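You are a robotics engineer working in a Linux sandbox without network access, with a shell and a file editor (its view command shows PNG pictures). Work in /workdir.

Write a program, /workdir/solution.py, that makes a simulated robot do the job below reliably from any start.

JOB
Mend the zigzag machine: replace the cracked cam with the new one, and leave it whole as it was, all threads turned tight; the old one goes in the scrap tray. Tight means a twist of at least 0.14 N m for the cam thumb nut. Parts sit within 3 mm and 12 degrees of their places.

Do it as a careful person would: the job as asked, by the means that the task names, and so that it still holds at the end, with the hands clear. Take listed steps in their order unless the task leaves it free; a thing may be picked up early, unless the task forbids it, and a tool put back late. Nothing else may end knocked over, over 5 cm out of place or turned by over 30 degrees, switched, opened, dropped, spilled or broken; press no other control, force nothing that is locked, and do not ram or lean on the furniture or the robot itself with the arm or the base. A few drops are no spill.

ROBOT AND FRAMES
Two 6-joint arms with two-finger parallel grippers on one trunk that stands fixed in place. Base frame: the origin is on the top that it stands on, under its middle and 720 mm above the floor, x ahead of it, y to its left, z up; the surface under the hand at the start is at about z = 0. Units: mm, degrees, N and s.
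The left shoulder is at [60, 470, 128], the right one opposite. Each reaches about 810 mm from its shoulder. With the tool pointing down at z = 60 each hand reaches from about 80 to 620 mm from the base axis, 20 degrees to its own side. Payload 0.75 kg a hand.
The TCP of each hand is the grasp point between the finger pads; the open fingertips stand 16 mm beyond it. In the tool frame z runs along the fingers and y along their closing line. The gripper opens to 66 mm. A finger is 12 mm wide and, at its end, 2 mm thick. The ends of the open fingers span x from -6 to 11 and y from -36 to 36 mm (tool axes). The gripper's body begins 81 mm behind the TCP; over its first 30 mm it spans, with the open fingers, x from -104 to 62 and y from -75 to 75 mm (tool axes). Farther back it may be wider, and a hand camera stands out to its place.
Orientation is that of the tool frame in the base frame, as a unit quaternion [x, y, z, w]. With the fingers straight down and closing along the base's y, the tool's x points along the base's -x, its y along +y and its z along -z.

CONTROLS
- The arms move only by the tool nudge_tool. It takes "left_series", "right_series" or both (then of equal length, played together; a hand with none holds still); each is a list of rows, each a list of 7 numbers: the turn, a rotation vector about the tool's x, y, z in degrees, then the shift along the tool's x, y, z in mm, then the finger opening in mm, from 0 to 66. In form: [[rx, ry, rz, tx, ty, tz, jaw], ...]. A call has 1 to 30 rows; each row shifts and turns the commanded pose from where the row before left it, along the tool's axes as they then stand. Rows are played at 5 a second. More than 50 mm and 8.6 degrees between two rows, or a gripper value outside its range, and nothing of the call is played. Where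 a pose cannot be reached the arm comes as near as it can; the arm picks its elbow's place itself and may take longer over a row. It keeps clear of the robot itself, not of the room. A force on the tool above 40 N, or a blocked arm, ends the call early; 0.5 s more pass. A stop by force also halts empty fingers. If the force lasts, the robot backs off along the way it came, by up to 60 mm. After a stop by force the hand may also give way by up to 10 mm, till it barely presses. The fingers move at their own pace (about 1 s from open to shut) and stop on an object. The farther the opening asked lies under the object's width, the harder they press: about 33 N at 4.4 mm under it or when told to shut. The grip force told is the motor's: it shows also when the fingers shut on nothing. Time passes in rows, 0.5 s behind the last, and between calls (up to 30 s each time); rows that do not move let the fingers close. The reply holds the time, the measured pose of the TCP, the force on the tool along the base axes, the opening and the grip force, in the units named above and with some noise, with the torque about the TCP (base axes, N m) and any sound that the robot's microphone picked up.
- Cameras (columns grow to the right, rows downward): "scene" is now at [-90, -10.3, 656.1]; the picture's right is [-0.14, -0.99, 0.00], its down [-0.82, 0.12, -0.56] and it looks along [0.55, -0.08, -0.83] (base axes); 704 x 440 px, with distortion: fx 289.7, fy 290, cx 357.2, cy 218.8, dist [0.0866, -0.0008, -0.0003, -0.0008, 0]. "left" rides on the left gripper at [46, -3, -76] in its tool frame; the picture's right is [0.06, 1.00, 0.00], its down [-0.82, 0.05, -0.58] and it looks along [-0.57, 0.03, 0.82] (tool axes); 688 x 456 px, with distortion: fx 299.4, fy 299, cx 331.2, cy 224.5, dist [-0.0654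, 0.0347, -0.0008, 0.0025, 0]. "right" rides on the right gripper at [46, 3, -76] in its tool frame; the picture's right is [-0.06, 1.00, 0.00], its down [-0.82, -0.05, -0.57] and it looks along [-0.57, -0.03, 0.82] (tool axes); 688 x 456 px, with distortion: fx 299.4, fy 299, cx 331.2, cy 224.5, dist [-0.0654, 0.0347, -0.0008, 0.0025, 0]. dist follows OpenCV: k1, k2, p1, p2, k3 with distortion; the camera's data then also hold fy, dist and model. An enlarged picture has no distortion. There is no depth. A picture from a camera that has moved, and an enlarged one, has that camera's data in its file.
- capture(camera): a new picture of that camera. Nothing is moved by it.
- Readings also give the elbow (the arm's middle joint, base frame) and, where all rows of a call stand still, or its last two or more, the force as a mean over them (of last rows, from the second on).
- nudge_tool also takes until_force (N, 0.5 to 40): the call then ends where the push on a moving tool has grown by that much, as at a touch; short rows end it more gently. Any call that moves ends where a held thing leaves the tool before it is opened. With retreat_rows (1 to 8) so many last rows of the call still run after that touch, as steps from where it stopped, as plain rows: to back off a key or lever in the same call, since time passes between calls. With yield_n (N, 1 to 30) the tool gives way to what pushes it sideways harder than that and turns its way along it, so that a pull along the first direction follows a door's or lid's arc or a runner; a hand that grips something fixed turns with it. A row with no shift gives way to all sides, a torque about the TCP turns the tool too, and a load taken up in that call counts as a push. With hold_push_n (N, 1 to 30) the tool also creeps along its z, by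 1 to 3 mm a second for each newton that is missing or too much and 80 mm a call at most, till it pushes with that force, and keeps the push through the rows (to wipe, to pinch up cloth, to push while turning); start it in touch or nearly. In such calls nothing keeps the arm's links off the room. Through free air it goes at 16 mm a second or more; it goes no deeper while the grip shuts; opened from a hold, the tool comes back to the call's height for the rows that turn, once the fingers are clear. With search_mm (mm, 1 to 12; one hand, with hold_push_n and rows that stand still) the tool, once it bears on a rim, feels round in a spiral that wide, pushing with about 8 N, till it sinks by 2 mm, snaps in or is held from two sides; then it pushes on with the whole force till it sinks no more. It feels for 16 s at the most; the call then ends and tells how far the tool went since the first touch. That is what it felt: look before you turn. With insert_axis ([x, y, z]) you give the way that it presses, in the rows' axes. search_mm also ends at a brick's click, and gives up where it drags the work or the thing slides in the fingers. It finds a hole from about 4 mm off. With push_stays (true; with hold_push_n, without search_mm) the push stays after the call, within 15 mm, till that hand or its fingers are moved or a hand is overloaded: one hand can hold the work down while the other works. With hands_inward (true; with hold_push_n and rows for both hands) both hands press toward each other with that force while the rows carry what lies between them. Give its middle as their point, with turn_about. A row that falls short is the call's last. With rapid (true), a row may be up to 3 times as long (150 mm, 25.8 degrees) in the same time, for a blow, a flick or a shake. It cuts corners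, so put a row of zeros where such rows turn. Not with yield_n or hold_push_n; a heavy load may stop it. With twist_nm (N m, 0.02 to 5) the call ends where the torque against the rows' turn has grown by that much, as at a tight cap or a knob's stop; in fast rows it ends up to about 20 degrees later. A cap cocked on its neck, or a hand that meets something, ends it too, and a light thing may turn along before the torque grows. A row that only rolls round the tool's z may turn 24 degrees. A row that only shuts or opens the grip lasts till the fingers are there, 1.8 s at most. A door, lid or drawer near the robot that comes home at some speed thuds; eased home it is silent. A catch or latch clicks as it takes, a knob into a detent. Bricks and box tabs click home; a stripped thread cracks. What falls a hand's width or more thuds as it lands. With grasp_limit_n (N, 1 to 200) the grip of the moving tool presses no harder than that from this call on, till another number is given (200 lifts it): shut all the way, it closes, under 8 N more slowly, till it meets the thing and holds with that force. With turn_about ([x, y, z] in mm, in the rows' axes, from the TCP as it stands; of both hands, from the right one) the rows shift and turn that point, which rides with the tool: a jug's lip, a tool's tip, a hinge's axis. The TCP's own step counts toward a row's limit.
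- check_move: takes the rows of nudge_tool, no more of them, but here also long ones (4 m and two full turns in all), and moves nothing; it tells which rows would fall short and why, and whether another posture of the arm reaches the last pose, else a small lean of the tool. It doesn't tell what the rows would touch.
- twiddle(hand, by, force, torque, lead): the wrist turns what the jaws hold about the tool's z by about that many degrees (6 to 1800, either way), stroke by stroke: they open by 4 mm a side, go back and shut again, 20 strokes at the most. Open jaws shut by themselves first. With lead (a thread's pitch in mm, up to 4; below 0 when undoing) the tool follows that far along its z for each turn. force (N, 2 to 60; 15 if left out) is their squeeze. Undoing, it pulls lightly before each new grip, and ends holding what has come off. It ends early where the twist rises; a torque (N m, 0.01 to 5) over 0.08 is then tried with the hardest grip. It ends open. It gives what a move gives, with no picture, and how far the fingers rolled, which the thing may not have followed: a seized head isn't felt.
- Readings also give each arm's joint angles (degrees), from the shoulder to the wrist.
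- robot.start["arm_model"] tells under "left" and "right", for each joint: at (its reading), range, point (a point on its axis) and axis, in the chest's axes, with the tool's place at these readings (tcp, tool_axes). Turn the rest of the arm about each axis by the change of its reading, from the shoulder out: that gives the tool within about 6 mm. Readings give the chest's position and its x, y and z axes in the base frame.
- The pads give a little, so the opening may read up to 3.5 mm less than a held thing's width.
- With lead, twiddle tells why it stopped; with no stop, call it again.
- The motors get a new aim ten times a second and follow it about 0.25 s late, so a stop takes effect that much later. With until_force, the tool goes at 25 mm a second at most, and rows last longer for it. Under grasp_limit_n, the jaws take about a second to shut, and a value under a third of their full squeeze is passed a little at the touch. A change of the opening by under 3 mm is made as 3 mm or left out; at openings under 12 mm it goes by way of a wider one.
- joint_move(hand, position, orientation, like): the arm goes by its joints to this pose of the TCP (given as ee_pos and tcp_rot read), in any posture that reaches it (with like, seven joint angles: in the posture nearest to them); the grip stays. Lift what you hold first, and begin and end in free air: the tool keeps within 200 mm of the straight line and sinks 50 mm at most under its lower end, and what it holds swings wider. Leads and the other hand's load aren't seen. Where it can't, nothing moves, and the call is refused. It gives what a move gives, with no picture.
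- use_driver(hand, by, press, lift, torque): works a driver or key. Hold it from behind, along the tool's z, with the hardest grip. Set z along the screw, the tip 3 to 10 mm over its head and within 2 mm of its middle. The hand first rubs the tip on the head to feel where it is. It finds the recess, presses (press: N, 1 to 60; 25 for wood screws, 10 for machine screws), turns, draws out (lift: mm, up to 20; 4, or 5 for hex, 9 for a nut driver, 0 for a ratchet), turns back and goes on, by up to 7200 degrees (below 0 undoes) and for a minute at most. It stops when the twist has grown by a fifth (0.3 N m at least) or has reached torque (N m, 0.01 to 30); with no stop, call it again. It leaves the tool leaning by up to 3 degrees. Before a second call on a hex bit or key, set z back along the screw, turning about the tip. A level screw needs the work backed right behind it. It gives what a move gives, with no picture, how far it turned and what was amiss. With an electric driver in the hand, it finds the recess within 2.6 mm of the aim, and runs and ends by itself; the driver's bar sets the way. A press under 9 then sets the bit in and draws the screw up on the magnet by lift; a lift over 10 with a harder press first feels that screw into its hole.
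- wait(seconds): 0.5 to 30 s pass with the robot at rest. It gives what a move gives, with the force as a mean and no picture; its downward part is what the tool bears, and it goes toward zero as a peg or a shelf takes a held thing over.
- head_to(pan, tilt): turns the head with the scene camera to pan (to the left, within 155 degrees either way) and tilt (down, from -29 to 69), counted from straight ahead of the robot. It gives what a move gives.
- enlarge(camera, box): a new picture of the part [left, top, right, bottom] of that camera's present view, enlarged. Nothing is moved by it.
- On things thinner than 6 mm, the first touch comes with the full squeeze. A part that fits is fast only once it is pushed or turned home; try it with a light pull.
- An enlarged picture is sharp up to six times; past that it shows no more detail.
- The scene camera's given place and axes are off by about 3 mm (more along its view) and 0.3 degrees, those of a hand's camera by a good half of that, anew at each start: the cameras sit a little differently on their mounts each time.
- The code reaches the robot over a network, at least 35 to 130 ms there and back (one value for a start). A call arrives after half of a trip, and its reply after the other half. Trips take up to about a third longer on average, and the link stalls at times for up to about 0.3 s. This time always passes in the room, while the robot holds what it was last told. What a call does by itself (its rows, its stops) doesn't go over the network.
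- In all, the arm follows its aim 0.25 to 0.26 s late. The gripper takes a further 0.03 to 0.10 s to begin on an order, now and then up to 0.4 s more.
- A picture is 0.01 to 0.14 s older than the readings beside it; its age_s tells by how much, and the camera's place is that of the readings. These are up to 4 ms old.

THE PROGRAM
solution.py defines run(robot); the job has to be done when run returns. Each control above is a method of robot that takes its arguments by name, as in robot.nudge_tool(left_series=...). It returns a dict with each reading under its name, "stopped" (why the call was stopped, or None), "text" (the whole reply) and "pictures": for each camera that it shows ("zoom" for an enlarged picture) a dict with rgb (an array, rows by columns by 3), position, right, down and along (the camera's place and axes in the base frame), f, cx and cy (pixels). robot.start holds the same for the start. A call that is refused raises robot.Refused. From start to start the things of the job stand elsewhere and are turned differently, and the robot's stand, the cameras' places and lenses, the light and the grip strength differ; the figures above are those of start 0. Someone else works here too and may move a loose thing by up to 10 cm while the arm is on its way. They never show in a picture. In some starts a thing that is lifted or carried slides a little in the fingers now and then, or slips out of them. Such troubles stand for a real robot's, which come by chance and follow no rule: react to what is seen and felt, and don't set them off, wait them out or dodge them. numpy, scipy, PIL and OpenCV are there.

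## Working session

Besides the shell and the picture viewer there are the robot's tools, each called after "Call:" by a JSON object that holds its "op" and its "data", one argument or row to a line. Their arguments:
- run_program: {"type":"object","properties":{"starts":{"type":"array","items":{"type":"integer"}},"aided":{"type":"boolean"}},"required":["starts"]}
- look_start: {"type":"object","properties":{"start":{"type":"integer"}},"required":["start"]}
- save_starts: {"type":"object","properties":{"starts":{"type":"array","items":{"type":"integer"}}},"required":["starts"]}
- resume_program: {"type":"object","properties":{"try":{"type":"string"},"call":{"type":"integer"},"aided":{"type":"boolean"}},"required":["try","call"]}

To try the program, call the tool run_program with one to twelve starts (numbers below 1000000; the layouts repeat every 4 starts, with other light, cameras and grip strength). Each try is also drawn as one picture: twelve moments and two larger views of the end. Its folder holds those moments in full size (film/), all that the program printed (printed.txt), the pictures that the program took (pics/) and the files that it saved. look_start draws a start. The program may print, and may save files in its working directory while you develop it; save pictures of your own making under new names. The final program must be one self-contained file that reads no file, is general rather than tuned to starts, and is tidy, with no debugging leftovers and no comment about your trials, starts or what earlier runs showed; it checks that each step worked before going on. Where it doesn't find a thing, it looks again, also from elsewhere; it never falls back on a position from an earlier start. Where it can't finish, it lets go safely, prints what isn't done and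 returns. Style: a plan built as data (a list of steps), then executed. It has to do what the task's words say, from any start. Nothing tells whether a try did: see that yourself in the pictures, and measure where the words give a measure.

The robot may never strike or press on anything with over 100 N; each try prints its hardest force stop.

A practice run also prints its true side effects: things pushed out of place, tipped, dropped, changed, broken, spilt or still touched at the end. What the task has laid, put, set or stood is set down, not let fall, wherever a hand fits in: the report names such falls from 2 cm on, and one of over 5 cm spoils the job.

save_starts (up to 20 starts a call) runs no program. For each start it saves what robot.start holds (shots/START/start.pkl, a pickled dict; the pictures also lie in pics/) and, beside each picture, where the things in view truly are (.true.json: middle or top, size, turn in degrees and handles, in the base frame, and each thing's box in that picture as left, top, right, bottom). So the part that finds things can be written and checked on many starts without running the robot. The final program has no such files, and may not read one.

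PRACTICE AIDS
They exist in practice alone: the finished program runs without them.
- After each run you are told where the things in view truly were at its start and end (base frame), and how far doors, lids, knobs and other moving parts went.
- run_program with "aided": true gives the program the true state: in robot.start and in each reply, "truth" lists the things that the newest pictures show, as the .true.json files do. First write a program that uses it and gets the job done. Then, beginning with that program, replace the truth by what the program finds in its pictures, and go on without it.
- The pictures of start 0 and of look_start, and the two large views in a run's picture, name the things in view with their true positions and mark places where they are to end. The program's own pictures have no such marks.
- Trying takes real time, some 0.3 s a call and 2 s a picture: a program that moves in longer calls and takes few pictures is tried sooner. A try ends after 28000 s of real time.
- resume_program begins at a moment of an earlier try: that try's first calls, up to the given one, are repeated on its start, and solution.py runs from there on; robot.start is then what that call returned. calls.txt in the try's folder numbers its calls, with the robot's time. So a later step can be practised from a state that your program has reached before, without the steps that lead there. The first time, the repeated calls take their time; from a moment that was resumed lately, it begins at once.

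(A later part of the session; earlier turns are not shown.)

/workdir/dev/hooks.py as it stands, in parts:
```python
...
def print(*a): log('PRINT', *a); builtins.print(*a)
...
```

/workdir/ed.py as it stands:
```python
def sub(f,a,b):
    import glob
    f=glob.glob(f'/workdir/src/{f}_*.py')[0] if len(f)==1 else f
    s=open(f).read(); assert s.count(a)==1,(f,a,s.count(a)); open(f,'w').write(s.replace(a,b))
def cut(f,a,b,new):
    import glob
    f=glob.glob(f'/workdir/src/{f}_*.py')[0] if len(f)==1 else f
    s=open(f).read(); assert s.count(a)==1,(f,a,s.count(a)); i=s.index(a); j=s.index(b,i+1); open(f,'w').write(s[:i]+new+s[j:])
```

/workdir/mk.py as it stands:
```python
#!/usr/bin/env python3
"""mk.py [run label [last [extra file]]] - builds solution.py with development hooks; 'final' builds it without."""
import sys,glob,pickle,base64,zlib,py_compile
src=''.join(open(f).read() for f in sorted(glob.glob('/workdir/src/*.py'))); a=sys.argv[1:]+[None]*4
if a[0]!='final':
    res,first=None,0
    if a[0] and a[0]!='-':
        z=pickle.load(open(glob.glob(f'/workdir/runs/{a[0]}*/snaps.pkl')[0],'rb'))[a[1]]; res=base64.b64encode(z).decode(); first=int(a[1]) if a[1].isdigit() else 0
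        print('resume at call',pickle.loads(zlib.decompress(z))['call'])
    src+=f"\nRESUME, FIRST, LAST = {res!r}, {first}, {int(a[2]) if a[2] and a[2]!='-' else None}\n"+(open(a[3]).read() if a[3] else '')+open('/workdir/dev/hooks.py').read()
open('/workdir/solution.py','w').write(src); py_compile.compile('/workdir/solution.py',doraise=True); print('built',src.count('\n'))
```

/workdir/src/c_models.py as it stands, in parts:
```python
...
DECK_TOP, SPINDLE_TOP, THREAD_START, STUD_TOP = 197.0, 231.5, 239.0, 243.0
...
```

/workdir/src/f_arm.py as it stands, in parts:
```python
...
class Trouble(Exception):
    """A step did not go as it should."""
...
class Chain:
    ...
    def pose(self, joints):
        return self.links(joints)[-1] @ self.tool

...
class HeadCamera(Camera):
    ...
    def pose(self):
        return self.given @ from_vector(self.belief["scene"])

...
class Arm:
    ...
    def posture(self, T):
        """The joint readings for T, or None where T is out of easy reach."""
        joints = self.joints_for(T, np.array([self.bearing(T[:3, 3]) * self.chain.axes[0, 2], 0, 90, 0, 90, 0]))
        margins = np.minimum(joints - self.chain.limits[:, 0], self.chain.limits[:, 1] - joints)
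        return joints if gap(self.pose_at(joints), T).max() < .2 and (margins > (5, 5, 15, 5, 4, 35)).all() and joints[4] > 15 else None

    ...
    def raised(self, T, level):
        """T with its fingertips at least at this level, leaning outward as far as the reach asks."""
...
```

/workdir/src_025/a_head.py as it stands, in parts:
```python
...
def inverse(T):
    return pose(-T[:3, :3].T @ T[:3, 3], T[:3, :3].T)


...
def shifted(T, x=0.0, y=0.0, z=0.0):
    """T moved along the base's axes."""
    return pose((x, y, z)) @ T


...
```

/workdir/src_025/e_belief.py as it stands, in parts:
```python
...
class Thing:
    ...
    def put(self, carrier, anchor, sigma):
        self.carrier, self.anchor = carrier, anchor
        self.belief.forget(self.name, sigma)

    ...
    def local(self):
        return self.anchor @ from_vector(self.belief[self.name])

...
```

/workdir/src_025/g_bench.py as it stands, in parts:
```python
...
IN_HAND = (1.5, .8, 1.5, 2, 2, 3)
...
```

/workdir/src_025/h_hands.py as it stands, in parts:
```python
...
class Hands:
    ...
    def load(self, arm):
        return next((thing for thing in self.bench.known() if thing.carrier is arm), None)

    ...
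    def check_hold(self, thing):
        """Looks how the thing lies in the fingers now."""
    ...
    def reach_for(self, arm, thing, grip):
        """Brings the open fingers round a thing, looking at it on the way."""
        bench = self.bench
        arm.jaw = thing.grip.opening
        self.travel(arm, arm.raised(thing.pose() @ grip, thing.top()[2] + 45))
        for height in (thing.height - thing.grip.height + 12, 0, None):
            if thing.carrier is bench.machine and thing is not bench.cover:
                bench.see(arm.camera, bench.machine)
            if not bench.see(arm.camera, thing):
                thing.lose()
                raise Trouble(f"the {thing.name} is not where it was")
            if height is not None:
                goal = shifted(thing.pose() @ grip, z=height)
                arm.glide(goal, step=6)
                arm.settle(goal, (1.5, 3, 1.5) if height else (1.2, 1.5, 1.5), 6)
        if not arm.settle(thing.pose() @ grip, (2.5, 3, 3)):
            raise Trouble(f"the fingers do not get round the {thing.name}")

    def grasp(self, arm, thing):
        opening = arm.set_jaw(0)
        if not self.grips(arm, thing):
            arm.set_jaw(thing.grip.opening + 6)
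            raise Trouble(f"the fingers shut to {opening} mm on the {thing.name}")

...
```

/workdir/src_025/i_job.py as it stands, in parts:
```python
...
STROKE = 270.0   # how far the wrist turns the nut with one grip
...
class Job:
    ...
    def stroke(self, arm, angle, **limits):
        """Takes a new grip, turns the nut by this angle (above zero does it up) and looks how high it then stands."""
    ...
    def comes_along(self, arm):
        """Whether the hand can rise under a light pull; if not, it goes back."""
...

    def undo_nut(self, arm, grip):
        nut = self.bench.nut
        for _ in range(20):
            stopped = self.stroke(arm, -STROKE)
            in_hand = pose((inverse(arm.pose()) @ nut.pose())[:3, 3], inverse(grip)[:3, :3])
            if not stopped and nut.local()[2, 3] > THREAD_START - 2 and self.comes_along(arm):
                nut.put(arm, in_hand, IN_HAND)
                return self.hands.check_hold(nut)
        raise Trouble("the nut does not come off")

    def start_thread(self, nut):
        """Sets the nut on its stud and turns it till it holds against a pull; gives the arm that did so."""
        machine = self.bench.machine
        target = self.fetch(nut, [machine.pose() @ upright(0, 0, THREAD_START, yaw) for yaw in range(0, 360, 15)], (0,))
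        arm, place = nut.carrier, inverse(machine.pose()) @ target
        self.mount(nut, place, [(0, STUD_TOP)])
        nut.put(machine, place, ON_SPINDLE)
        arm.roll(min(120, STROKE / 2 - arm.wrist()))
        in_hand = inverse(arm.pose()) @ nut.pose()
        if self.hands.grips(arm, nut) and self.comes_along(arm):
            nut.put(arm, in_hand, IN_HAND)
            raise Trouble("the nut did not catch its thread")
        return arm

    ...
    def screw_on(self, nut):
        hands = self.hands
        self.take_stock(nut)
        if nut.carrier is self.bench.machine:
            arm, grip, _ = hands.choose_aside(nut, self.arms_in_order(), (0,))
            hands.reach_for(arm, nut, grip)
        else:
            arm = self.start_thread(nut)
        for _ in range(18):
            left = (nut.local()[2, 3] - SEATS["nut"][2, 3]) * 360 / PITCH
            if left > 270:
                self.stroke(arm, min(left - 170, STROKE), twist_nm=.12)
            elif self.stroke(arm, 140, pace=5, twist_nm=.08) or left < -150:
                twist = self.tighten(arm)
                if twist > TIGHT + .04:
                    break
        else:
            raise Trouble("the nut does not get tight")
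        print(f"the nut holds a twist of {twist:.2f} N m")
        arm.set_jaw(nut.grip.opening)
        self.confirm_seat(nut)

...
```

```bash
cd /workdir && sed -n '/^\[148\]/,/^\[175\]/p' runs/026_start28/log.txt | grep -v trim | cut -c1-235 | head -30; echo; sed -n '/^\[114\]/,/^\[170\]/p' runs/026_start32/log.txt | grep -v "trim\|NOTE\|STOPPED" | cut -c1-235 | head -70
```

```text
[148]   l glide t=220 tips [195.4   2.8 264.4] miss [-0.4  0.7  2.5] [-0.2 -0.1 -0.2] q [76 21 54 -6 95 -2] F [-3.3, 13.5, -7.6] jaw 24.4/32.7
[150] STOPPED nudge_tool stopped in row 7 (left hand): the held thing left the tool; the commanded pose is now the measured one
[150] NOTE nudge_tool {} | stopped in row 7 (left hand): the held thing left the tool; the commanded pose is now the measured one
[150] PRINT take the scallop cam off: the left arm was stopped: stopped in row 7 (left hand): the held thing left the tool; the commanded pose is now the measured one
[151]   l glide t=234 tips [297.9 473.5 306.4] miss [-1.9  2.1 -1.1] [-0.5  0.3  0.2] q [  1 -19  91  -6 109  -1] F [-4.9, 1.5, -6.2] jaw 0.0/25.5
[152] === STEP 3 take the scallop cam off t 234.4 cpu 27
[153]   see#49 machine by scene: ok  sup 0.99 n 98 sh [0.96 1.   1.  ] step [-0.   0.1 -0.   0.   0.1 -0. ] m2 0.3 -> [196.    3.9   0. ] yaw 0.1 tilt 0.1 
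[154]   see#50 cover by scene: ok  sup 0.91 n 103 sh [0.91 0.88] step [ 0.2  0.1 -0.2  0.   0.   0. ] m2 0.2 -> [513.1 448.8  -0.2] yaw 29.8 tilt 0.1 TRUE [513.0, 448.0, 40.0] yaw 29.0 tilt 0 z [0.0, 80.0]
[155]   see#51 nut by scene: ok  sup 0.98 n 43 sh [0.96 1.  ] step [-0. -0. -0.  0.  0. -0.] m2 0.0 -> [365.6 383.9   0.1] yaw 60.1 tilt 0.0 TRUE [365.0, 385.0, 6.0] yaw -75.0 tilt 0 z [0.0, 12.0]
[156]   see#52 new cam by scene: ok  sup 0.93 n 57 sh [0.89 1.   1.  ] step [-0.  -0.   0.1  0.  -0.  -0. ] m2 0.0 -> [165.  318.4   0.2] yaw 25.2 tilt 0.1 TRUE [165.0, 320.0, 8.0] yaw 25.0 tilt 0 z [0.0, 16.0]
[157]   see#53 tray by scene: ok  sup 0.99 n 79 sh [0.99] step [ 0. -0. -0.  0.  0. -0.] m2 0.0 -> [ 147.1 -262.4    0.1] yaw 0.2 tilt 0.2 TRUE [145.0, -260.0, 13.0] yaw 0.0 tilt 0 z [0.0, 25.0]
[158]   see#54 scallop cam by scene: BAD sup 0.42 n 23 sh [0.42 0.5  0.33] step [-3.9 -0.3 -6.5 -0.3  0.2  1.2] m2 8.6  
[159]   see#55 scallop cam by scene: BAD sup 0.25 n 14 sh [0.22 0.   0.67] step [ 0.4  0.4  0.2  0.1 -0.4 -0.6] m2 0.2  
[161]   see#57 scallop cam by scene: ok  sup 1.00 n 61 sh [1. 1. 1.] step [-0.   0.   0.  -0.   0.   4.3] m2 0.3 -> [343.2 505.7   0. ] yaw 148.3 tilt 0.0 TRUE [343.0, 506.0, 8.0] yaw 148.0 tilt 0 z [0.0, 16.0]
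[162] === SNAP 4 call 162
[162] === STEP 4 lay the cracked cam in the scrap tray t 234.4 cpu 30
[163]   see#58 machine by scene: ok  sup 0.99 n 98 sh [0.96 1.   1.  ] step [-0.   0.  -0.   0.   0.1 -0. ] m2 0.3 -> [196.    3.9  -0. ] yaw 0.1 tilt 0.1 
[164]   see#59 cover by scene: ok  sup 0.91 n 103 sh [0.91 0.88] step [ 0.1  0.  -0.1 -0.  -0.   0. ] m2 0.1 -> [513.2 448.9  -0.2] yaw 29.8 tilt 0.0 TRUE [513.0, 448.0, 40.0] yaw 29.0 tilt 0 z [0.0, 80.0]
[165]   see#60 nut by scene: ok  sup 0.98 n 43 sh [0.96 1.  ] step [ 0.  0.  0.  0.  0. -0.] m2 0.0 -> [365.6 383.9   0.1] yaw 60.1 tilt 0.0 TRUE [365.0, 385.0, 6.0] yaw -75.0 tilt 0 z [0.0, 12.0]
[166]   see#61 scallop cam by scene: ok  sup 1.00 n 61 sh [1. 1. 1.] step [ 0.1 -0.   0.  -0.   0.   0.1] m2 0.0 -> [343.2 505.8   0. ] yaw 148.4 tilt 0.0 TRUE [343.0, 506.0, 8.0] yaw 148.0 tilt 0 z [0.0, 16.0]
[167]   see#62 new cam by scene: ok  sup 0.91 n 56 sh [0.86 1.   1.  ] step [-0.  -0.   0.1  0.  -0.   0. ] m2 0.0 -> [165.  318.3   0.3] yaw 25.2 tilt 0.2 TRUE [165.0, 320.0, 8.0] yaw 25.0 tilt 0 z [0.0, 16.0]
[168]   see#63 tray by scene: ok  sup 0.96 n 77 sh [0.96] step [-0. -0. -0.  0. -0. -0.] m2 0.0 -> [ 147.2 -262.4    0.1] yaw 0.2 tilt 0.2 TRUE [145.0, -260.0, 13.0] yaw 0.0 tilt 0 z [0.0, 25.0]
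[169]   see#64 cracked cam by scene: ok  sup 0.92 n 36 sh [0.91 0.   1.  ] step [-0.2 -0.1  0.3 -0.  -0.1 -0.1] m2 0.4 -> [195.8   3.5 201.3] yaw -0.0 tilt 0.1 TRUE [195.0, 5.0, 209.0] yaw 0.0 tilt 0 z [201.0, 217.0]
[170] choose cracked cam ('right', 'az', 75, 'lean', 12, array([ 147.2 , -262.43,    4.08,  -19.81,    0.18])) cpu 0.9
[171]   r glide t=247 tips [195.8   5.8 267.6] miss [-0.8 -0.7  5.3] [ 0.6 -0.1 -0.3] q [74 21 52  0 95 -1] F [2.5, 10.0, 6.1] jaw 37.0/0.0
[174]   see#65 machine by right: ok  sup 0.95 n 83 sh [1.   0.86 1.  ] step [  2.3 -12.7  -1.5  -1.8   0.2  -2.7] m2 2.2 -> [196.    4.1   0. ] yaw 0.1 tilt 0.1 
[175]   see#66 cracked cam by right: ok  sup 0.95 n 39 sh [0.94 0.   1.  ] step [-0.1 -0.1  0.5 -0.1  0.2  0.1] m2 0.5 -> [195.8   3.8 201.6] yaw 0.1 tilt 0.1 TRUE [195.0, 5.0, 209.0] yaw 0.0 tilt 0 z [201.0, 217.0]

[114] PRINT undo the thumb nut: the left arm was stopped: stopped in row 3 (left hand): the held thing left the tool; the commanded pose is now the measured one
[115]   l glide t=175 tips [194.6   2.3 273.8] miss [0.2 0.  0.8] [-0.2 -0.3 -0.2] q [ 76  38  21  -6 121 136] F [-2.9, 11.9, -6.9] jaw 0.0/25.8
[116]   l roll t=177 tips [194.4   1.6 272.1] [136.] {} -> None T [0.1, 0.01, 0.11] q [ 76  39  20  -6 122   1] F [-0.3, 1.0, 0.3] jaw 0.0/25.8
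[117]   l glide t=183 tips [297.3 469.  307.3] miss [-2.7 -2.3 -0.1] [-0.1 -0.5 -0.2] q [  2 -19  92  -6 108  -1] F [-1.5, -1.3, -1.8] jaw 0.0/25.6
[118] === STEP 2 undo the thumb nut t 184.0 cpu 25
[119]   see#34 machine by scene: ok  sup 0.98 n 92 sh [0.95 1.   1.  ] step [-0.   0.  -0.1  0.   0.1 -0. ] m2 0.4 -> [193.9  -1.2  -0.1] yaw -0.2 tilt 0.1 
[120]   see#35 cover by scene: ok  sup 0.91 n 104 sh [0.91 0.92] step [ 0.5  0.1 -0.4 -0.   0.  -0. ] m2 0.5 -> [474.6 447.   -0.2] yaw 45.1 tilt 0.1 TRUE [475.0, 453.0, 40.0] yaw 45.0 tilt 0 z [0.0, 80.0]
[121]   see#36 new cam by scene: ok  sup 0.89 n 55 sh [0.83 1.   1.  ] step [-0.  -0.   0.1  0.  -0.   0. ] m2 0.0 -> [164.6 313.6   0.2] yaw 25.0 tilt 0.1 TRUE [165.0, 320.0, 8.0] yaw 25.0 tilt 0 z [0.0, 16.0]
[122]   see#37 tray by scene: ok  sup 1.00 n 80 sh [1.] step [-0.  0. -0. -0. -0.  0.] m2 0.0 -> [ 143.2 -267.1   -0. ] yaw -0.1 tilt 0.1 TRUE [145.0, -260.0, 13.0] yaw 0.0 tilt 0 z [0.0, 25.0]
[123]   see#38 nut by scene: ok  sup 0.95 n 42 sh [0.93 1.  ] step [ 1.4 -0.1  4.1  0.  -0.9 -0. ] m2 2.8 -> [195.2  -1.7 237.1] yaw -0.2 tilt 1.0 TRUE [195.0, 5.0, 245.0] yaw 8.0 tilt 0 z [239.0, 251.0]
[124] choose nut ('left', 'az', -75, 'lean', 0, array([348., 384.,   0.,  60.,   0.])) cpu 0.1
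[125]   l glide t=191 tips [198.8  -4.2 297.4] miss [2.8 0.5 3.4] [-0.3 -0.4 -0.1] q [ 76  40  12  -8 122  -2] F [0.8, -3.3, 2.1] jaw 33.8/0.1
[127]   see#39 machine by left: ok  sup 0.89 n 52 sh [0.82 0.   1.  ] step [ 0.6  1.  -0.8  0.1  0.  -0.1] m2 0.5 -> [193.9  -1.2  -0.1] yaw -0.2 tilt 0.1 
[128]   see#40 nut by left: ok  sup 0.86 n 38 sh [0.79 1.  ] step [-1.4  0.2  1.6 -0.1  0.4 -0. ] m2 1.1 -> [194.   -1.6 238.6] yaw -0.2 tilt 0.6 TRUE [195.0, 5.0, 245.0] yaw 8.0 tilt 0 z [239.0, 251.0]
[129]   l glide t=196 tips [197.2 -10.5 261. ] miss [ 2.5 -5.9 -1.6] [-0.9 -0.1  0.6] q [ 76  43  14  -7 123  -1] F [-0.9, 5.9, -1.3] jaw 33.8/0.0
[135]   see#41 machine by left: ok  sup 0.96 n 58 sh [0.93 1.   1.  ] step [ 0.1 -0.7  0.  -0.1  0.  -0.1] m2 0.4 -> [193.8  -1.2  -0.1] yaw -0.2 tilt 0.1 
[136]   see#42 nut by left: ok  sup 0.93 n 41 sh [0.96 0.88] step [-0.4  0.   0.2 -0.   0.1 -0. ] m2 0.6 -> [193.7  -1.5 238.8] yaw -0.2 tilt 0.4 TRUE [195.0, 5.0, 245.0] yaw 8.0 tilt 0 z [239.0, 251.0]
[137]   l glide t=204 tips [195.   -5.5 241.3] miss [ 0.4 -0.9 -0.1] [0.  0.2 0.2] q [ 76  34  35  -6 111  -1] F [5.0, -20.8, 7.3] jaw 33.8/0.1
[138]   see#43 machine by left: ok  sup 0.82 n 45 sh [0.66 1.   1.  ] step [-1.1 -0.7 -0.3 -0.   0.1  0. ] m2 0.6 -> [193.8  -1.2  -0.1] yaw -0.2 tilt 0.1 
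[139]   see#44 nut by left: ok  sup 0.98 n 43 sh [1.   0.94] step [-0.1  0.1  0.3 -0.   0.2  0. ] m2 0.4 -> [193.6  -1.4 239. ] yaw -0.2 tilt 0.3 TRUE [195.0, 5.0, 245.0] yaw 8.0 tilt 0 z [239.0, 251.0]
[140]   l set_jaw t=205 tips [195.4  -5.1 241.4] [34] {} -> 33.8 T [0.08, -0.07, 0.1] q [ 76  34  35  -6 111  -1] F [5.0, -20.5, 8.1] jaw 33.8/0.1
[141]   l roll t=207 tips [194.4  -4.1 241.2] [134.] {} -> None T [-0.05, -0.08, 0.19] q [  76   34   36   -6  111 -135] F [0.5, 1.2, -4.3] jaw 33.8/0.1
[143]   l set_jaw t=210 tips [189.9   0.2 245.9] [0] {} -> 20.5 T [0.09, -0.09, -0.03] q [  76   34   35   -6  113 -135] F [0.4, -1.8, 0.4] jaw 20.5/32.8
[144]   l roll t=212 tips [180.4  -4.3 247.2] [-270.] {} -> stopped in row 7 (left hand): the held thing left the tool; the commanded pose is now the measured one T [0.02, -0.05, 0.09] q [ 77  34  34  -5 113 -20] F [-1.1, 5.9, -2.0] ja
[144] PRINT undo the thumb nut: the fingers slid off the nut
[145]   l glide t=218 tips [302.7 467.7 310.1] miss [ 2.7 -3.5  2.7] [ 0.2 -0.8 -0.7] q [  2 -19  91  -6 108  -1] F [-1.7, -0.4, -1.9] jaw 0.0/25.7
[146] === STEP 2 undo the thumb nut t 219.0 cpu 27
[147]   see#45 machine by scene: ok  sup 0.98 n 92 sh [0.95 1.   1.  ] step [-0.   0.1 -0.1  0.   0.  -0. ] m2 0.2 -> [193.9  -1.1  -0.1] yaw -0.2 tilt 0.1 
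[148]   see#46 cover by scene: ok  sup 0.91 n 103 sh [0.91 0.88] step [ 0.2  0.  -0.2 -0.   0.  -0. ] m2 0.2 -> [474.5 447.4  -0.2] yaw 45.1 tilt 0.1 TRUE [475.0, 453.0, 40.0] yaw 45.0 tilt 0 z [0.0, 80.0]
[149]   see#47 new cam by scene: ok  sup 0.89 n 55 sh [0.83 1.   1.  ] step [-0.  -0.   0.1  0.  -0.   0. ] m2 0.0 -> [164.5 313.7   0.2] yaw 25.1 tilt 0.1 TRUE [165.0, 320.0, 8.0] yaw 25.0 tilt 0 z [0.0, 16.0]
[150]   see#48 tray by scene: ok  sup 1.00 n 80 sh [1.] step [ 0. -0. -0.  0. -0.  0.] m2 0.0 -> [ 143.3 -267.1    0. ] yaw -0.1 tilt 0.1 TRUE [145.0, -260.0, 13.0] yaw 0.0 tilt 0 z [0.0, 25.0]
[151]   see#49 nut by scene: ok  sup 0.95 n 42 sh [0.93 1.  ] step [-0.1 -0.  -0.  -0.  -0.   0. ] m2 0.0 -> [193.5  -1.5 239. ] yaw -0.2 tilt 0.3 TRUE [195.0, 5.0, 245.0] yaw -78.0 tilt 0 z [239.0, 251.0]
[152] choose nut ('left', 'az', -75, 'lean', 0, array([348., 384.,   0.,  60.,   0.])) cpu 0.1
[153]   l glide t=226 tips [194.5  -3.4 300.2] miss [0.2 1.2 4.2] [-0.7  0.1  0.3] q [ 76  29  33  -6 110  -1] F [1.4, -9.6, 7.0] jaw 33.8/0.1
[155]   see#50 machine by left: ok  sup 0.92 n 55 sh [0.87 0.   1.  ] step [-1.1 -0.8 -0.2 -0.1  0.1  0.1] m2 0.3 -> [193.9  -1.1  -0.1] yaw -0.2 tilt 0.1 
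[156]   see#51 nut by left: ok  sup 0.98 n 43 sh [0.96 1.  ] step [ 0.1  0.1 -0.2  0.1  0.  -0. ] m2 0.2 -> [193.6  -1.5 238.9] yaw -0.2 tilt 0.3 TRUE [195.0, 5.0, 245.0] yaw -78.0 tilt 0 z [239.0, 251.0]
[157]   l glide t=230 tips [195.1  -3.7 265.8] miss [0.7 0.9 3. ] [-0.3 -0.  -0.1] q [ 76  40  19  -6 122  -2] F [-2.5, 11.3, -5.8] jaw 33.8/0.0
[158]   see#52 machine by left: ok  sup 0.96 n 58 sh [0.93 1.   1.  ] step [ 1.1 -0.3  0.1 -0.1 -0.  -0. ] m2 0.6 -> [193.9  -1.2  -0.1] yaw -0.2 tilt 0.1 
[159]   see#53 nut by left: ok  sup 0.95 n 42 sh [0.93 1.  ] step [ 0.  -0.2 -0.1 -0.  -0.   0. ] m2 0.2 -> [193.6  -1.5 238.8] yaw -0.2 tilt 0.3 TRUE [195.0, 5.0, 245.0] yaw -78.0 tilt 0 z [239.0, 251.0]
[160]   l glide t=233 tips [194.7  -5.3 239.5] miss [ 0.3 -0.7 -1.8] [0.1 0.2 0.3] q [ 76  34  36  -6 111  -1] F [4.7, -20.5, 8.1] jaw 33.8/0.0
[162]   see#54 machine by left: ok  sup 0.83 n 46 sh [0.68 1.   1.  ] step [-0.9  0.3 -0.3  0.1  0.1 -0. ] m2 0.3 -> [193.9  -1.2  -0.1] yaw -0.2 tilt 0.1 
[163]   see#55 nut by left: ok  sup 0.93 n 41 sh [0.89 1.  ] step [-0.1  0.1  0.1 -0.   0.1  0. ] m2 0.1 -> [193.6  -1.5 238.9] yaw -0.2 tilt 0.2 TRUE [195.0, 5.0, 245.0] yaw -78.0 tilt 0 z [239.0, 251.0]
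[164]   l set_jaw t=235 tips [195.4  -4.  242.9] [34] {} -> 33.8 T [-0.09, -0.1, 0.09] q [ 76  34  35  -6 112  -1] F [-0.7, 3.5, -4.4] jaw 33.8/0.0
[165]   l roll t=237 tips [194.8  -4.1 243.4] [134.] {} -> None T [-0.03, -0.1, 0.13] q [  76   33   36   -6  111 -135] F [-1.2, 4.9, -6.0] jaw 33.8/0.0
[168]   l set_jaw t=241 tips [190.2   0.3 245.1] [0] {} -> 20.9 T [-0.11, -0.09, 0.12] q [  76   33   36   -6  112 -135] F [-1.4, 4.8, -3.4] jaw 20.9/32.4
[169]   l roll t=244 tips [190.4   0.4 249.3] [-270.] {} -> None T [-0.14, 0.08, -0.11] q [ 76  33  35  -6 113 134] F [-2.3, 7.7, -5.9] jaw 20.5/33.0
[170]   see#56 nut by left: ok  sup 0.60 n 21 sh [0.37 0.88] step [-5.3 -2.2  5.6 -0.9  0.  -0.7] m2 5.8 -> [193.6  -1.5 239.8] yaw -0.2 tilt 0.3 TRUE [190.0, 5.0, 249.0] yaw 187.0 tilt 11 z [240.0, 258.0]
```

```bash
cd /workdir && python3 - <<'E'
import pickle,glob,numpy as np
for d in sorted(glob.glob('runs/02[3-6]_start*')):
    C=pickle.load(open(d+'/calls.pkl','rb'))
    for i,(c,k,r) in enumerate(C):
        if r.get('stopped') and 'held thing' in r['stopped']:
            s='left' if 'left_series' in k else 'right'
            print(d,i+1,'from',C[i-1][2].get(s+'_ee_pos') or C[i-2][2].get(s+'_ee_pos') or C[i-3][2].get(s+'_ee_pos'),'at',r[s+'_ee_pos'],len(k[s+'_series']),r['stopped'][:17],[l for l in r['text'].split('\n') if 'sound' in l or 'thud' in l],r.get('sound'))
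E
sed -n '/^\[170\]/,/^\[190\]/p' runs/026_start32/log.txt | grep -v "trim\|NOTE\|STOPPED" | cut -c1-235 | head -14;  grep BAD runs/026_start2[35]/log.txt runs/026_start33/log.txt | cut -c1-200
```

```text
runs/023_start10 400 from [193.6, 2.3, 255.8] at [204.5, 5.7, 256.4] 17 stopped in row 7  [] None
runs/023_start5 384 from [192.2, -2.2, 253.1] at [205.7, 6.7, 252.6] 24 stopped in row 16 [] None
runs/023_start6 393 from [191.5, 0.7, 254.1] at [205.8, -1.5, 257.7] 18 stopped in row 16 [] None
runs/023_start7 31 from [195.8, 53.7, 273.5] at [195.3, 55.7, 313.4] 15 stopped in row 8  [] None
runs/023_start8 399 from [203.4, 0.5, 246.7] at [211.8, -1.1, 249.7] 11 stopped in row 7  [] None
runs/026_start23 477 from [477.0, 453.1, 100.0] at [477.7, 454.5, 187.1] 30 stopped in row 4  [] None
runs/026_start23 497 from [479.4, 453.3, 80.6] at [477.6, 452.9, 101.5] 6 stopped in row 6  [] None
runs/026_start28 150 from [332.0, 488.9, 174.3] at [331.6, 483.4, 53.2] 7 stopped in row 7  [] None
runs/026_start32 114 from [197.9, 1.3, 260.3] at [197.5, 2.2, 266.1] 3 stopped in row 3  [] None
runs/026_start32 144 from [193.2, -0.3, 256.1] at [183.9, -4.6, 257.3] 14 stopped in row 7  [] None
runs/026_start33 317 from [355.2, 383.4, 18.6] at [356.1, 383.7, 39.7] 6 stopped in row 6  [] None
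[170]   see#56 nut by left: ok  sup 0.60 n 21 sh [0.37 0.88] step [-5.3 -2.2  5.6 -0.9  0.  -0.7] m2 5.8 -> [193.6  -1.5 239.8] yaw -0.2 tilt 0.3 TRUE [190.0, 5.0, 249.0] yaw 187.0 tilt 11 z [240.0, 258.0]
[171]   l glide t=247 tips [194.9   4.4 253.3] miss [-1.   1.8  2.4] [-0.1 -0.   0. ] q [ 76  34  32  -6 115 135] F [-3.8, 16.3, -9.4] jaw 20.5/32.9
[172]   see#57 nut by left: ok  sup 0.86 n 31 sh [0.75 1.  ] step [ 0.3 -0.2  0.7 -2.3 -0.9  0. ] m2 1.6 -> [193.    0.6 250. ] yaw 136.2 tilt 3.7 TRUE [190.0, 7.0, 258.0] yaw 187.0 tilt 11 z [249.0, 267.0]
[173]   l glide t=249 tips [194.3   3.4 271.9] miss [-1.1 -1.  -1.5] [ 0.2  0.2 -0.2] q [ 76  34  28  -6 116 134] F [0.6, -0.9, -4.5] jaw 20.5/32.9
[174]   l roll t=251 tips [191.4   3.7 278. ] [134.] {} -> None T [0.11, 0.01, 0.14] q [ 76  33  28  -6 116   0] F [4.5, -19.4, 9.8] jaw 20.5/32.9
[176]   l glide t=258 tips [355.  381.7  32. ] miss [ 2.6 -0.8  3.8] [-0.2 -0.8  0.2] q [ 18   3 124  -5  55   1] F [1.3, -0.6, 1.9] jaw 20.5/33.2
[178]   see#58 nut by left: ok  sup 1.00 n 36 sh [1. 1.] step [ 0.2 -0.8 -1.3 -2.6 -0.8 -0. ] m2 1.9 -> [349.8 383.1  26.6] yaw 60.1 tilt 3.2 TRUE [349.0, 387.0, 29.0] yaw 109.0 tilt 8 z [21.0, 37.0]
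[179]   l glide t=261 tips [354.  381.7  13.3] miss [ 2.2 -1.   3. ] [-0.1 -0.5 -0.1] q [ 18   7 123  -5  55   0] F [-7.1, 2.6, 0.6] jaw 20.5/33.2
[180]   l glide t=263 tips [356.1 380.9   8.1] miss [ 4.2 -1.8  8.7] [-0.5 -1.2  0. ] q [ 18   7 124  -5  53   0] F [-0.1, 0.8, 16.0] jaw 20.5/33.0
[180] PRESS nut to 0.0 depth 5 -> 3.7 TRUE [351.0, 386.0, 6.0] yaw 108.0 tilt 0 z [0.0, 12.0]
[181]   l glide t=264 tips [356.  380.4   8.3] miss [-0.1 -0.5  0.2] [-0.1  0.   0. ] q [ 18   7 124  -5  53   0] F [3.1, -1.1, -5.1] jaw 20.5/32.9
[182]   l set_jaw t=266 tips [355.8 380.    8.6] [34] {} -> 33.5 T [0.1, -0.03, -0.02] q [ 18   7 124  -5  53   0] F [4.9, -1.2, -4.7] jaw 33.5/0.1
[183]   l glide t=268 tips [357.2 378.8  43.6] miss [ 1.4 -1.3  3. ] [-0.4 -0.7 -0.3] q [ 18   3 122  -5  59   0] F [2.1, -0.2, -5.1] jaw 33.5/0.0
[184]   see#59 nut by left: ok  sup 1.00 n 44 sh [1. 1.] step [-0.9 -0.8  2.  -0.4 -0.1 -0. ] m2 0.6 -> [351.2 381.7   0. ] yaw 60.0 tilt 0.0 TRUE [351.0, 386.0, 6.0] yaw 108.0 tilt 0 z [0.0, 12.0]
runs/026_start23/log.txt:[483]   see#151 cover by scene: BAD sup 0.36 n 36 sh [0.41 0.  ] step [-1.5 -2.  -0.5  0.1 -0.4  0.2] m2 1.6  TRUE [480.0, 453.0, 40.0] yaw 43.0 tilt 0 z [0.0, 80.0]
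runs/026_start23/log.txt:[484]   see#152 cover by scene: BAD sup 0.39 n 39 sh [0.44 0.  ] step [ 2.8  0.6  3.1 -0.6  0.5 -0.2] m2 3.4  TRUE [480.0, 453.0, 40.0] yaw 43.0 tilt 0 z [0.0, 80.0]
runs/026_start23/log.txt:[503]   see#161 cover by scene: BAD sup 0.43 n 48 sh [0.43 0.38] step [-0.  -1.8 -1.2  0.3 -3.2  0.3] m2 5.6  TRUE [478.0, 453.0, 40.0] yaw 43.0 tilt 0 z [0.0, 80.0]
runs/026_start23/log.txt:[504]   see#162 cover by scene: BAD sup 0.38 n 38 sh [0.43 0.  ] step [ 2.7  0.6  3.1 -0.2  0.6 -0. ] m2 3.2  TRUE [478.0, 453.0, 40.0] yaw 43.0 tilt 0 z [0.0, 80.0]
runs/026_start25/log.txt:[305]   see#116 nut by left: BAD sup 0.00 n 0 sh [0. 0.] step [0. 0. 0. 0. 0. 0.] m2 0.0  TRUE [406.0, 436.0, 6.0] yaw -74.0 tilt 0 z [0.0, 12.0]
runs/026_start25/log.txt:[312]   see#121 nut by scene: BAD sup 0.45 n 20 sh [0.46 0.44] step [-1.1  0.4 -1.6 -0.   0.  -0. ] m2 0.6  
runs/026_start25/log.txt:[313]   see#122 nut by scene: BAD sup 0.41 n 18 sh [0.5  0.25] step [-3.   0.4 -4.7 -0.  -0.  -0. ] m2 4.8  
runs/026_start25/log.txt:[333]   see#128 nut by left: BAD sup 0.47 n 17 sh [0.35 0.62] step [ 0.9  0.8 -1.7 -0.7  0.1 -0. ] m2 15.9  TRUE [196.0, 6.0, 260.0] yaw -16.0 tilt 1 z [254.0, 266.0]
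runs/026_start33/log.txt:[324]   see#124 nut by scene: BAD sup 0.39 n 17 sh [0.46 0.25] step [-0.9  0.5 -1.2 -0.1 -0.3 -0. ] m2 0.5  
runs/026_start33/log.txt:[325]   see#125 nut by scene: BAD sup 0.41 n 18 sh [0.46 0.31] step [-2.7  0.7 -4.  -0.1 -0.5 -0. ] m2 3.8  
```

```bash
cd /workdir && python3 - <<'E'
from ed import *
cut('i',"    def undo_nut(self, arm, grip):","    def start_thread","""    def undo_nut(self, arm, grip):
        nut, stopped = self.bench.nut, None
        self.hands.grasp(arm, nut)
        for _ in range(20):
            in_hand = pose((inverse(arm.pose()) @ nut.pose())[:3, 3], inverse(grip)[:3, :3])
            if not stopped and nut.local()[2, 3] > THREAD_START - 2 and self.comes_along(arm):
                nut.put(arm, in_hand, IN_HAND)
                return self.hands.check_hold(nut)
            stopped = self.stroke(arm, -STROKE)
        raise Trouble("the nut does not come off")

""")
sub('i',"""        if nut.carrier is self.bench.machine:
            arm, grip, _""","""        if nut.carrier is self.bench.machine and nut.local()[2, 3] < THREAD_START - 3:
            arm, grip, _""")
sub('f',"(margins > (5, 5, 15, 5, 4, 35))","(margins > (5, 5, 20, 5, 4, 35))")
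sub('h',"goal = shifted(thing.pose() @ grip, z=height)\n","goal = arm.raised(shifted(thing.pose() @ grip, z=height), 0)\n")
E
./mk.py; python3 - <<'E'
import pickle
s=pickle.load(open('/workdir/shots/0/start.pkl','rb')); print(s['arm_model']['left']['range'])
E
```

```text
built 1650
[[-175.0, 175.0], [-104.0, 70.0], [0.0, 0.0], [2.0, 178.0], [-175.0, 175.0], [-105.0, 126.0], [-175.0, 175.0]]
```

Call:
{"op": "run_program", "data": {
  "starts": [34,35,36,37,38,39,40,41,42,43,44,45],
  "aided": true
}}

```text
start 34: the program ran to its end; ended at 688 s after 487 calls; force stops 0; side effects: none; picture: runs/027_start34/film.png
truly, at the start (base frame, mm): new cam middle [165.0, 320.0, 8.0], turned -65.0 degrees; top cover middle [195.0, 57.0, 230.0], turned -90.0 degrees; scrap tray top [145.0, -260.0, 4.0], turned -90.0 degrees; leaflet middle [464.0, -315.0, 133.0], turned -74.0 degrees; fabric bolt middle [360.0, -800.0, 203.0], turned -91.0 degrees; scrap tray middle [145.0, -260.0, 13.0], turned -90.0 degrees
truly, at the end (base frame, mm): top cover middle [196.0, 57.0, 230.0], turned -90.0 degrees; cracked cam middle [149.0, -257.0, 12.0], turned -111.0 degrees; scrap tray top [145.0, -260.0, 4.0], turned -90.0 degrees; leaflet middle [464.0, -315.0, 133.0], turned -74.0 degrees; fabric bolt middle [360.0, -800.0, 203.0], turned -91.0 degrees; scrap tray middle [145.0, -260.0, 13.0], turned -90.0 degrees
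the nut holds a twist of 0.21 N m
Done: the new cam is in, the machine is whole and the cracked cam lies in the tray.

start 35: the program ran to its end; ended at 758 s after 508 calls; force stops 0; side effects: none; picture: runs/027_start35/film.png
truly, at the start (base frame, mm): new cam middle [165.0, 320.0, 8.0], turned -65.0 degrees; top cover middle [195.0, 57.0, 230.0], turned -90.0 degrees; scrap tray top [145.0, -260.0, 4.0], turned -90.0 degrees; leaflet middle [427.0, -336.0, 133.0], turned -93.0 degrees; fabric bolt middle [360.0, -800.0, 203.0], turned -91.0 degrees; scrap tray middle [145.0, -260.0, 13.0], turned -90.0 degrees
truly, at the end (base frame, mm): top cover middle [195.0, 58.0, 230.0], turned -90.0 degrees; cracked cam middle [148.0, -258.0, 12.0], turned -110.0 degrees; scrap tray top [145.0, -260.0, 4.0], turned -90.0 degrees; leaflet middle [427.0, -336.0, 133.0], turned -93.0 degrees; fabric bolt middle [360.0, -800.0, 203.0], turned -91.0 degrees; scrap tray middle [145.0, -260.0, 13.0], turned -90.0 degrees
take the cover off: the cover is not where it was
the nut holds a twist of 0.22 N m
Done: the new cam is in, the machine is whole and the cracked cam lies in the tray.

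start 36: the program ran to its end; ended at 677 s after 480 calls; force stops 0; side effects: none; picture: runs/027_start36/film.png
truly, at the start (base frame, mm): new cam middle [165.0, 320.0, 8.0], turned -65.0 degrees; top cover middle [195.0, 57.0, 230.0], turned -90.0 degrees; scrap tray top [145.0, -260.0, 4.0], turned -90.0 degrees; leaflet middle [411.0, -307.0, 133.0], turned -86.0 degrees; fabric bolt middle [360.0, -800.0, 203.0], turned -91.0 degrees; scrap tray middle [145.0, -260.0, 13.0], turned -90.0 degrees
truly, at the end (base frame, mm): top cover middle [195.0, 58.0, 230.0], turned -90.0 degrees; cracked cam middle [149.0, -257.0, 12.0], turned -111.0 degrees; scrap tray top [145.0, -260.0, 4.0], turned -90.0 degrees; leaflet middle [411.0, -307.0, 133.0], turned -86.0 degrees; fabric bolt middle [360.0, -800.0, 203.0], turned -91.0 degrees; scrap tray middle [145.0, -260.0, 13.0], turned -90.0 degrees
the nut holds a twist of 0.25 N m
Done: the new cam is in, the machine is whole and the cracked cam lies in the tray.

start 37: the program ran to its end; ended at 642 s after 446 calls; force stops 0; side effects: none; picture: runs/027_start37/film.png
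truly, at the start (base frame, mm): new cam middle [165.0, 320.0, 8.0], turned -65.0 degrees; top cover middle [195.0, 57.0, 230.0], turned -90.0 degrees; scrap tray top [145.0, -260.0, 4.0], turned -90.0 degrees; leaflet middle [425.0, -315.0, 133.0], turned -81.0 degrees; fabric bolt middle [360.0, -800.0, 203.0], turned -91.0 degrees; scrap tray middle [145.0, -260.0, 13.0], turned -90.0 degrees
truly, at the end (base frame, mm): top cover middle [195.0, 57.0, 230.0], turned -90.0 degrees; cracked cam middle [147.0, -256.0, 12.0], turned -111.0 degrees; scrap tray top [145.0, -260.0, 4.0], turned -90.0 degrees; leaflet middle [425.0, -315.0, 133.0], turned -81.0 degrees; fabric bolt middle [360.0, -800.0, 203.0], turned -91.0 degrees; scrap tray middle [145.0, -260.0, 13.0], turned -90.0 degrees
the nut holds a twist of 0.30 N m
Done: the new cam is in, the machine is whole and the cracked cam lies in the tray.

start 38: the program ran to its end; ended at 342 s after 265 calls; force stops 0; side effects: none; picture: runs/027_start38/film.png
truly, at the start (base frame, mm): new cam middle [165.0, 320.0, 8.0], turned -65.0 degrees; top cover middle [195.0, 57.0, 230.0], turned -90.0 degrees; scrap tray top [145.0, -260.0, 4.0], turned -90.0 degrees; leaflet middle [464.0, -315.0, 133.0], turned -74.0 degrees; fabric bolt middle [360.0, -800.0, 203.0], turned -91.0 degrees; scrap tray middle [145.0, -260.0, 13.0], turned -90.0 degrees
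truly, at the end (base frame, mm): new cam middle [65.0, 326.0, 8.0], turned -65.0 degrees; scallop cam middle [293.0, 445.0, 8.0], turned -30.0 degrees; top cover middle [480.0, 446.0, 40.0], turned -45.0 degrees; cam thumb nut middle [354.0, 382.0, 6.0], turned 105.0 degrees; cracked cam middle [150.0, -257.0, 12.0], turned -111.0 degrees; scrap tray top [145.0, -260.0, 4.0], turned -90.0 degrees; leaflet middle [464.0, -315.0, 133.0], turned -74.0 degrees; fabric bolt middle [360.0, -800.0, 203.0], turned -91.0 degrees; scrap tray middle [145.0, -260.0, 13.0], turned -90.0 degrees
fit the new cam: the new cam is not where it was
fit the new cam: no hand can bring the new cam to a free place
fit the new cam: no hand can bring the new cam to a free place
fit the new cam: no hand can bring the new cam to a free place
fit the new cam: no hand can bring the new cam to a free place
Not done: fit the new cam; put the scallop cam back; screw the thumb nut on tight; put the cover back; see that the cracked cam still lies in the tray.

start 39: the program ran to its end; ended at 699 s after 476 calls; force stops 0; side effects: none; picture: runs/027_start39/film.png
truly, at the start (base frame, mm): new cam middle [165.0, 320.0, 8.0], turned -65.0 degrees; top cover middle [195.0, 57.0, 230.0], turned -90.0 degrees; scrap tray top [145.0, -260.0, 4.0], turned -90.0 degrees; leaflet middle [427.0, -336.0, 133.0], turned -93.0 degrees; fabric bolt middle [360.0, -800.0, 203.0], turned -91.0 degrees; scrap tray middle [145.0, -260.0, 13.0], turned -90.0 degrees
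truly, at the end (base frame, mm): top cover middle [195.0, 57.0, 230.0], turned -90.0 degrees; cracked cam middle [149.0, -256.0, 12.0], turned -110.0 degrees; scrap tray top [145.0, -260.0, 4.0], turned -90.0 degrees; leaflet middle [427.0, -336.0, 133.0], turned -93.0 degrees; fabric bolt middle [360.0, -800.0, 203.0], turned -91.0 degrees; scrap tray middle [145.0, -260.0, 13.0], turned -90.0 degrees
the nut holds a twist of 0.19 N m
Done: the new cam is in, the machine is whole and the cracked cam lies in the tray.

start 40: the program ran to its end; ended at 698 s after 472 calls; force stops 0; side effects: none; picture: runs/027_start40/film.png
truly, at the start (base frame, mm): new cam middle [165.0, 320.0, 8.0], turned -65.0 degrees; top cover middle [195.0, 57.0, 230.0], turned -90.0 degrees; scrap tray top [145.0, -260.0, 4.0], turned -90.0 degrees; leaflet middle [411.0, -307.0, 133.0], turned -86.0 degrees; fabric bolt middle [360.0, -800.0, 203.0], turned -91.0 degrees; scrap tray middle [145.0, -260.0, 13.0], turned -90.0 degrees
truly, at the end (base frame, mm): top cover middle [195.0, 57.0, 230.0], turned -90.0 degrees; cracked cam middle [148.0, -255.0, 12.0], turned -111.0 degrees; scrap tray top [145.0, -260.0, 4.0], turned -90.0 degrees; leaflet middle [411.0, -307.0, 133.0], turned -86.0 degrees; fabric bolt middle [360.0, -800.0, 203.0], turned -91.0 degrees; scrap tray middle [145.0, -260.0, 13.0], turned -90.0 degrees
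the nut holds a twist of 0.28 N m
Done: the new cam is in, the machine is whole and the cracked cam lies in the tray.

start 41: the program ran to its end; ended at 641 s after 464 calls; force stops 0; side effects: none; picture: runs/027_start41/film.png
truly, at the start (base frame, mm): new cam middle [165.0, 320.0, 8.0], turned -65.0 degrees; top cover middle [195.0, 57.0, 230.0], turned -90.0 degrees; scrap tray top [145.0, -260.0, 4.0], turned -90.0 degrees; leaflet middle [425.0, -315.0, 133.0], turned -81.0 degrees; fabric bolt middle [360.0, -800.0, 203.0], turned -91.0 degrees; scrap tray middle [145.0, -260.0, 13.0], turned -90.0 degrees
truly, at the end (base frame, mm): top cover middle [195.0, 58.0, 230.0], turned -90.0 degrees; cracked cam middle [148.0, -256.0, 12.0], turned -112.0 degrees; scrap tray top [145.0, -260.0, 4.0], turned -90.0 degrees; leaflet middle [425.0, -315.0, 133.0], turned -81.0 degrees; fabric bolt middle [360.0, -800.0, 203.0], turned -91.0 degrees; scrap tray middle [145.0, -260.0, 13.0], turned -90.0 degrees
the nut holds a twist of 0.24 N m
Done: the new cam is in, the machine is whole and the cracked cam lies in the tray.

start 42: the program ran to its end; ended at 780 s after 548 calls; force stops 0; side effects: none; picture: runs/027_start42/film.png
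truly, at the start (base frame, mm): new cam middle [165.0, 320.0, 8.0], turned -65.0 degrees; top cover middle [195.0, 57.0, 230.0], turned -90.0 degrees; scrap tray top [145.0, -260.0, 4.0], turned -90.0 degrees; leaflet middle [464.0, -315.0, 133.0], turned -74.0 degrees; fabric bolt middle [360.0, -800.0, 203.0], turned -91.0 degrees; scrap tray middle [145.0, -260.0, 13.0], turned -90.0 degrees
truly, at the end (base frame, mm): top cover middle [195.0, 57.0, 230.0], turned -90.0 degrees; cracked cam middle [149.0, -259.0, 12.0], turned -111.0 degrees; scrap tray top [145.0, -260.0, 4.0], turned -90.0 degrees; leaflet middle [464.0, -315.0, 133.0], turned -74.0 degrees; fabric bolt middle [360.0, -800.0, 203.0], turned -91.0 degrees; scrap tray middle [145.0, -260.0, 13.0], turned -90.0 degrees
lay the cracked cam in the scrap tray: the cracked cam is not where it was
the nut holds a twist of 0.27 N m
Done: the new cam is in, the machine is whole and the cracked cam lies in the tray.

start 43: the program ran to its end; ended at 694 s after 487 calls; force stops 0; side effects: none; picture: runs/027_start43/film.png
truly, at the start (base frame, mm): new cam middle [165.0, 320.0, 8.0], turned -65.0 degrees; top cover middle [195.0, 57.0, 230.0], turned -90.0 degrees; scrap tray top [145.0, -260.0, 4.0], turned -90.0 degrees; leaflet middle [427.0, -336.0, 133.0], turned -93.0 degrees; fabric bolt middle [360.0, -800.0, 203.0], turned -91.0 degrees; scrap tray middle [145.0, -260.0, 13.0], turned -90.0 degrees
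truly, at the end (base frame, mm): top cover middle [195.0, 57.0, 230.0], turned -90.0 degrees; cracked cam middle [148.0, -257.0, 12.0], turned -110.0 degrees; scrap tray top [145.0, -260.0, 4.0], turned -90.0 degrees; leaflet middle [427.0, -336.0, 133.0], turned -93.0 degrees; fabric bolt middle [360.0, -800.0, 203.0], turned -91.0 degrees; scrap tray middle [145.0, -260.0, 13.0], turned -90.0 degrees
the nut holds a twist of 0.23 N m
Done: the new cam is in, the machine is whole and the cracked cam lies in the tray.

start 44: the program ran to its end; ended at 760 s after 509 calls; force stops 0; side effects: none; picture: runs/027_start44/film.png
truly, at the start (base frame, mm): new cam middle [165.0, 320.0, 8.0], turned -65.0 degrees; top cover middle [195.0, 57.0, 230.0], turned -90.0 degrees; scrap tray top [145.0, -260.0, 4.0], turned -90.0 degrees; leaflet middle [411.0, -307.0, 133.0], turned -86.0 degrees; fabric bolt middle [360.0, -800.0, 203.0], turned -91.0 degrees; scrap tray middle [145.0, -260.0, 13.0], turned -90.0 degrees
truly, at the end (base frame, mm): top cover middle [196.0, 57.0, 230.0], turned -90.0 degrees; cracked cam middle [145.0, -256.0, 12.0], turned -110.0 degrees; scrap tray top [145.0, -260.0, 4.0], turned -90.0 degrees; leaflet middle [411.0, -307.0, 133.0], turned -86.0 degrees; fabric bolt middle [360.0, -800.0, 203.0], turned -91.0 degrees; scrap tray middle [145.0, -260.0, 13.0], turned -90.0 degrees
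put the scallop cam back: the scallop cam is not where it was
the nut holds a twist of 0.22 N m
Done: the new cam is in, the machine is whole and the cracked cam lies in the tray.

start 45: the program ran to its end; ended at 682 s after 468 calls; force stops 0; side effects: none; picture: runs/027_start45/film.png
truly, at the start (base frame, mm): new cam middle [165.0, 320.0, 8.0], turned -65.0 degrees; top cover middle [195.0, 57.0, 230.0], turned -90.0 degrees; scrap tray top [145.0, -260.0, 4.0], turned -90.0 degrees; leaflet middle [425.0, -315.0, 133.0], turned -81.0 degrees; fabric bolt middle [360.0, -800.0, 203.0], turned -91.0 degrees; scrap tray middle [145.0, -260.0, 13.0], turned -90.0 degrees
truly, at the end (base frame, mm): top cover middle [196.0, 58.0, 230.0], turned -90.0 degrees; cracked cam middle [148.0, -256.0, 12.0], turned -111.0 degrees; scrap tray top [145.0, -260.0, 4.0], turned -90.0 degrees; leaflet middle [425.0, -315.0, 133.0], turned -81.0 degrees; fabric bolt middle [360.0, -800.0, 203.0], turned -91.0 degrees; scrap tray middle [145.0, -260.0, 13.0], turned -90.0 degrees
the nut holds a twist of 0.27 N m
Done: the new cam is in, the machine is whole and the cracked cam lies in the tray.
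```

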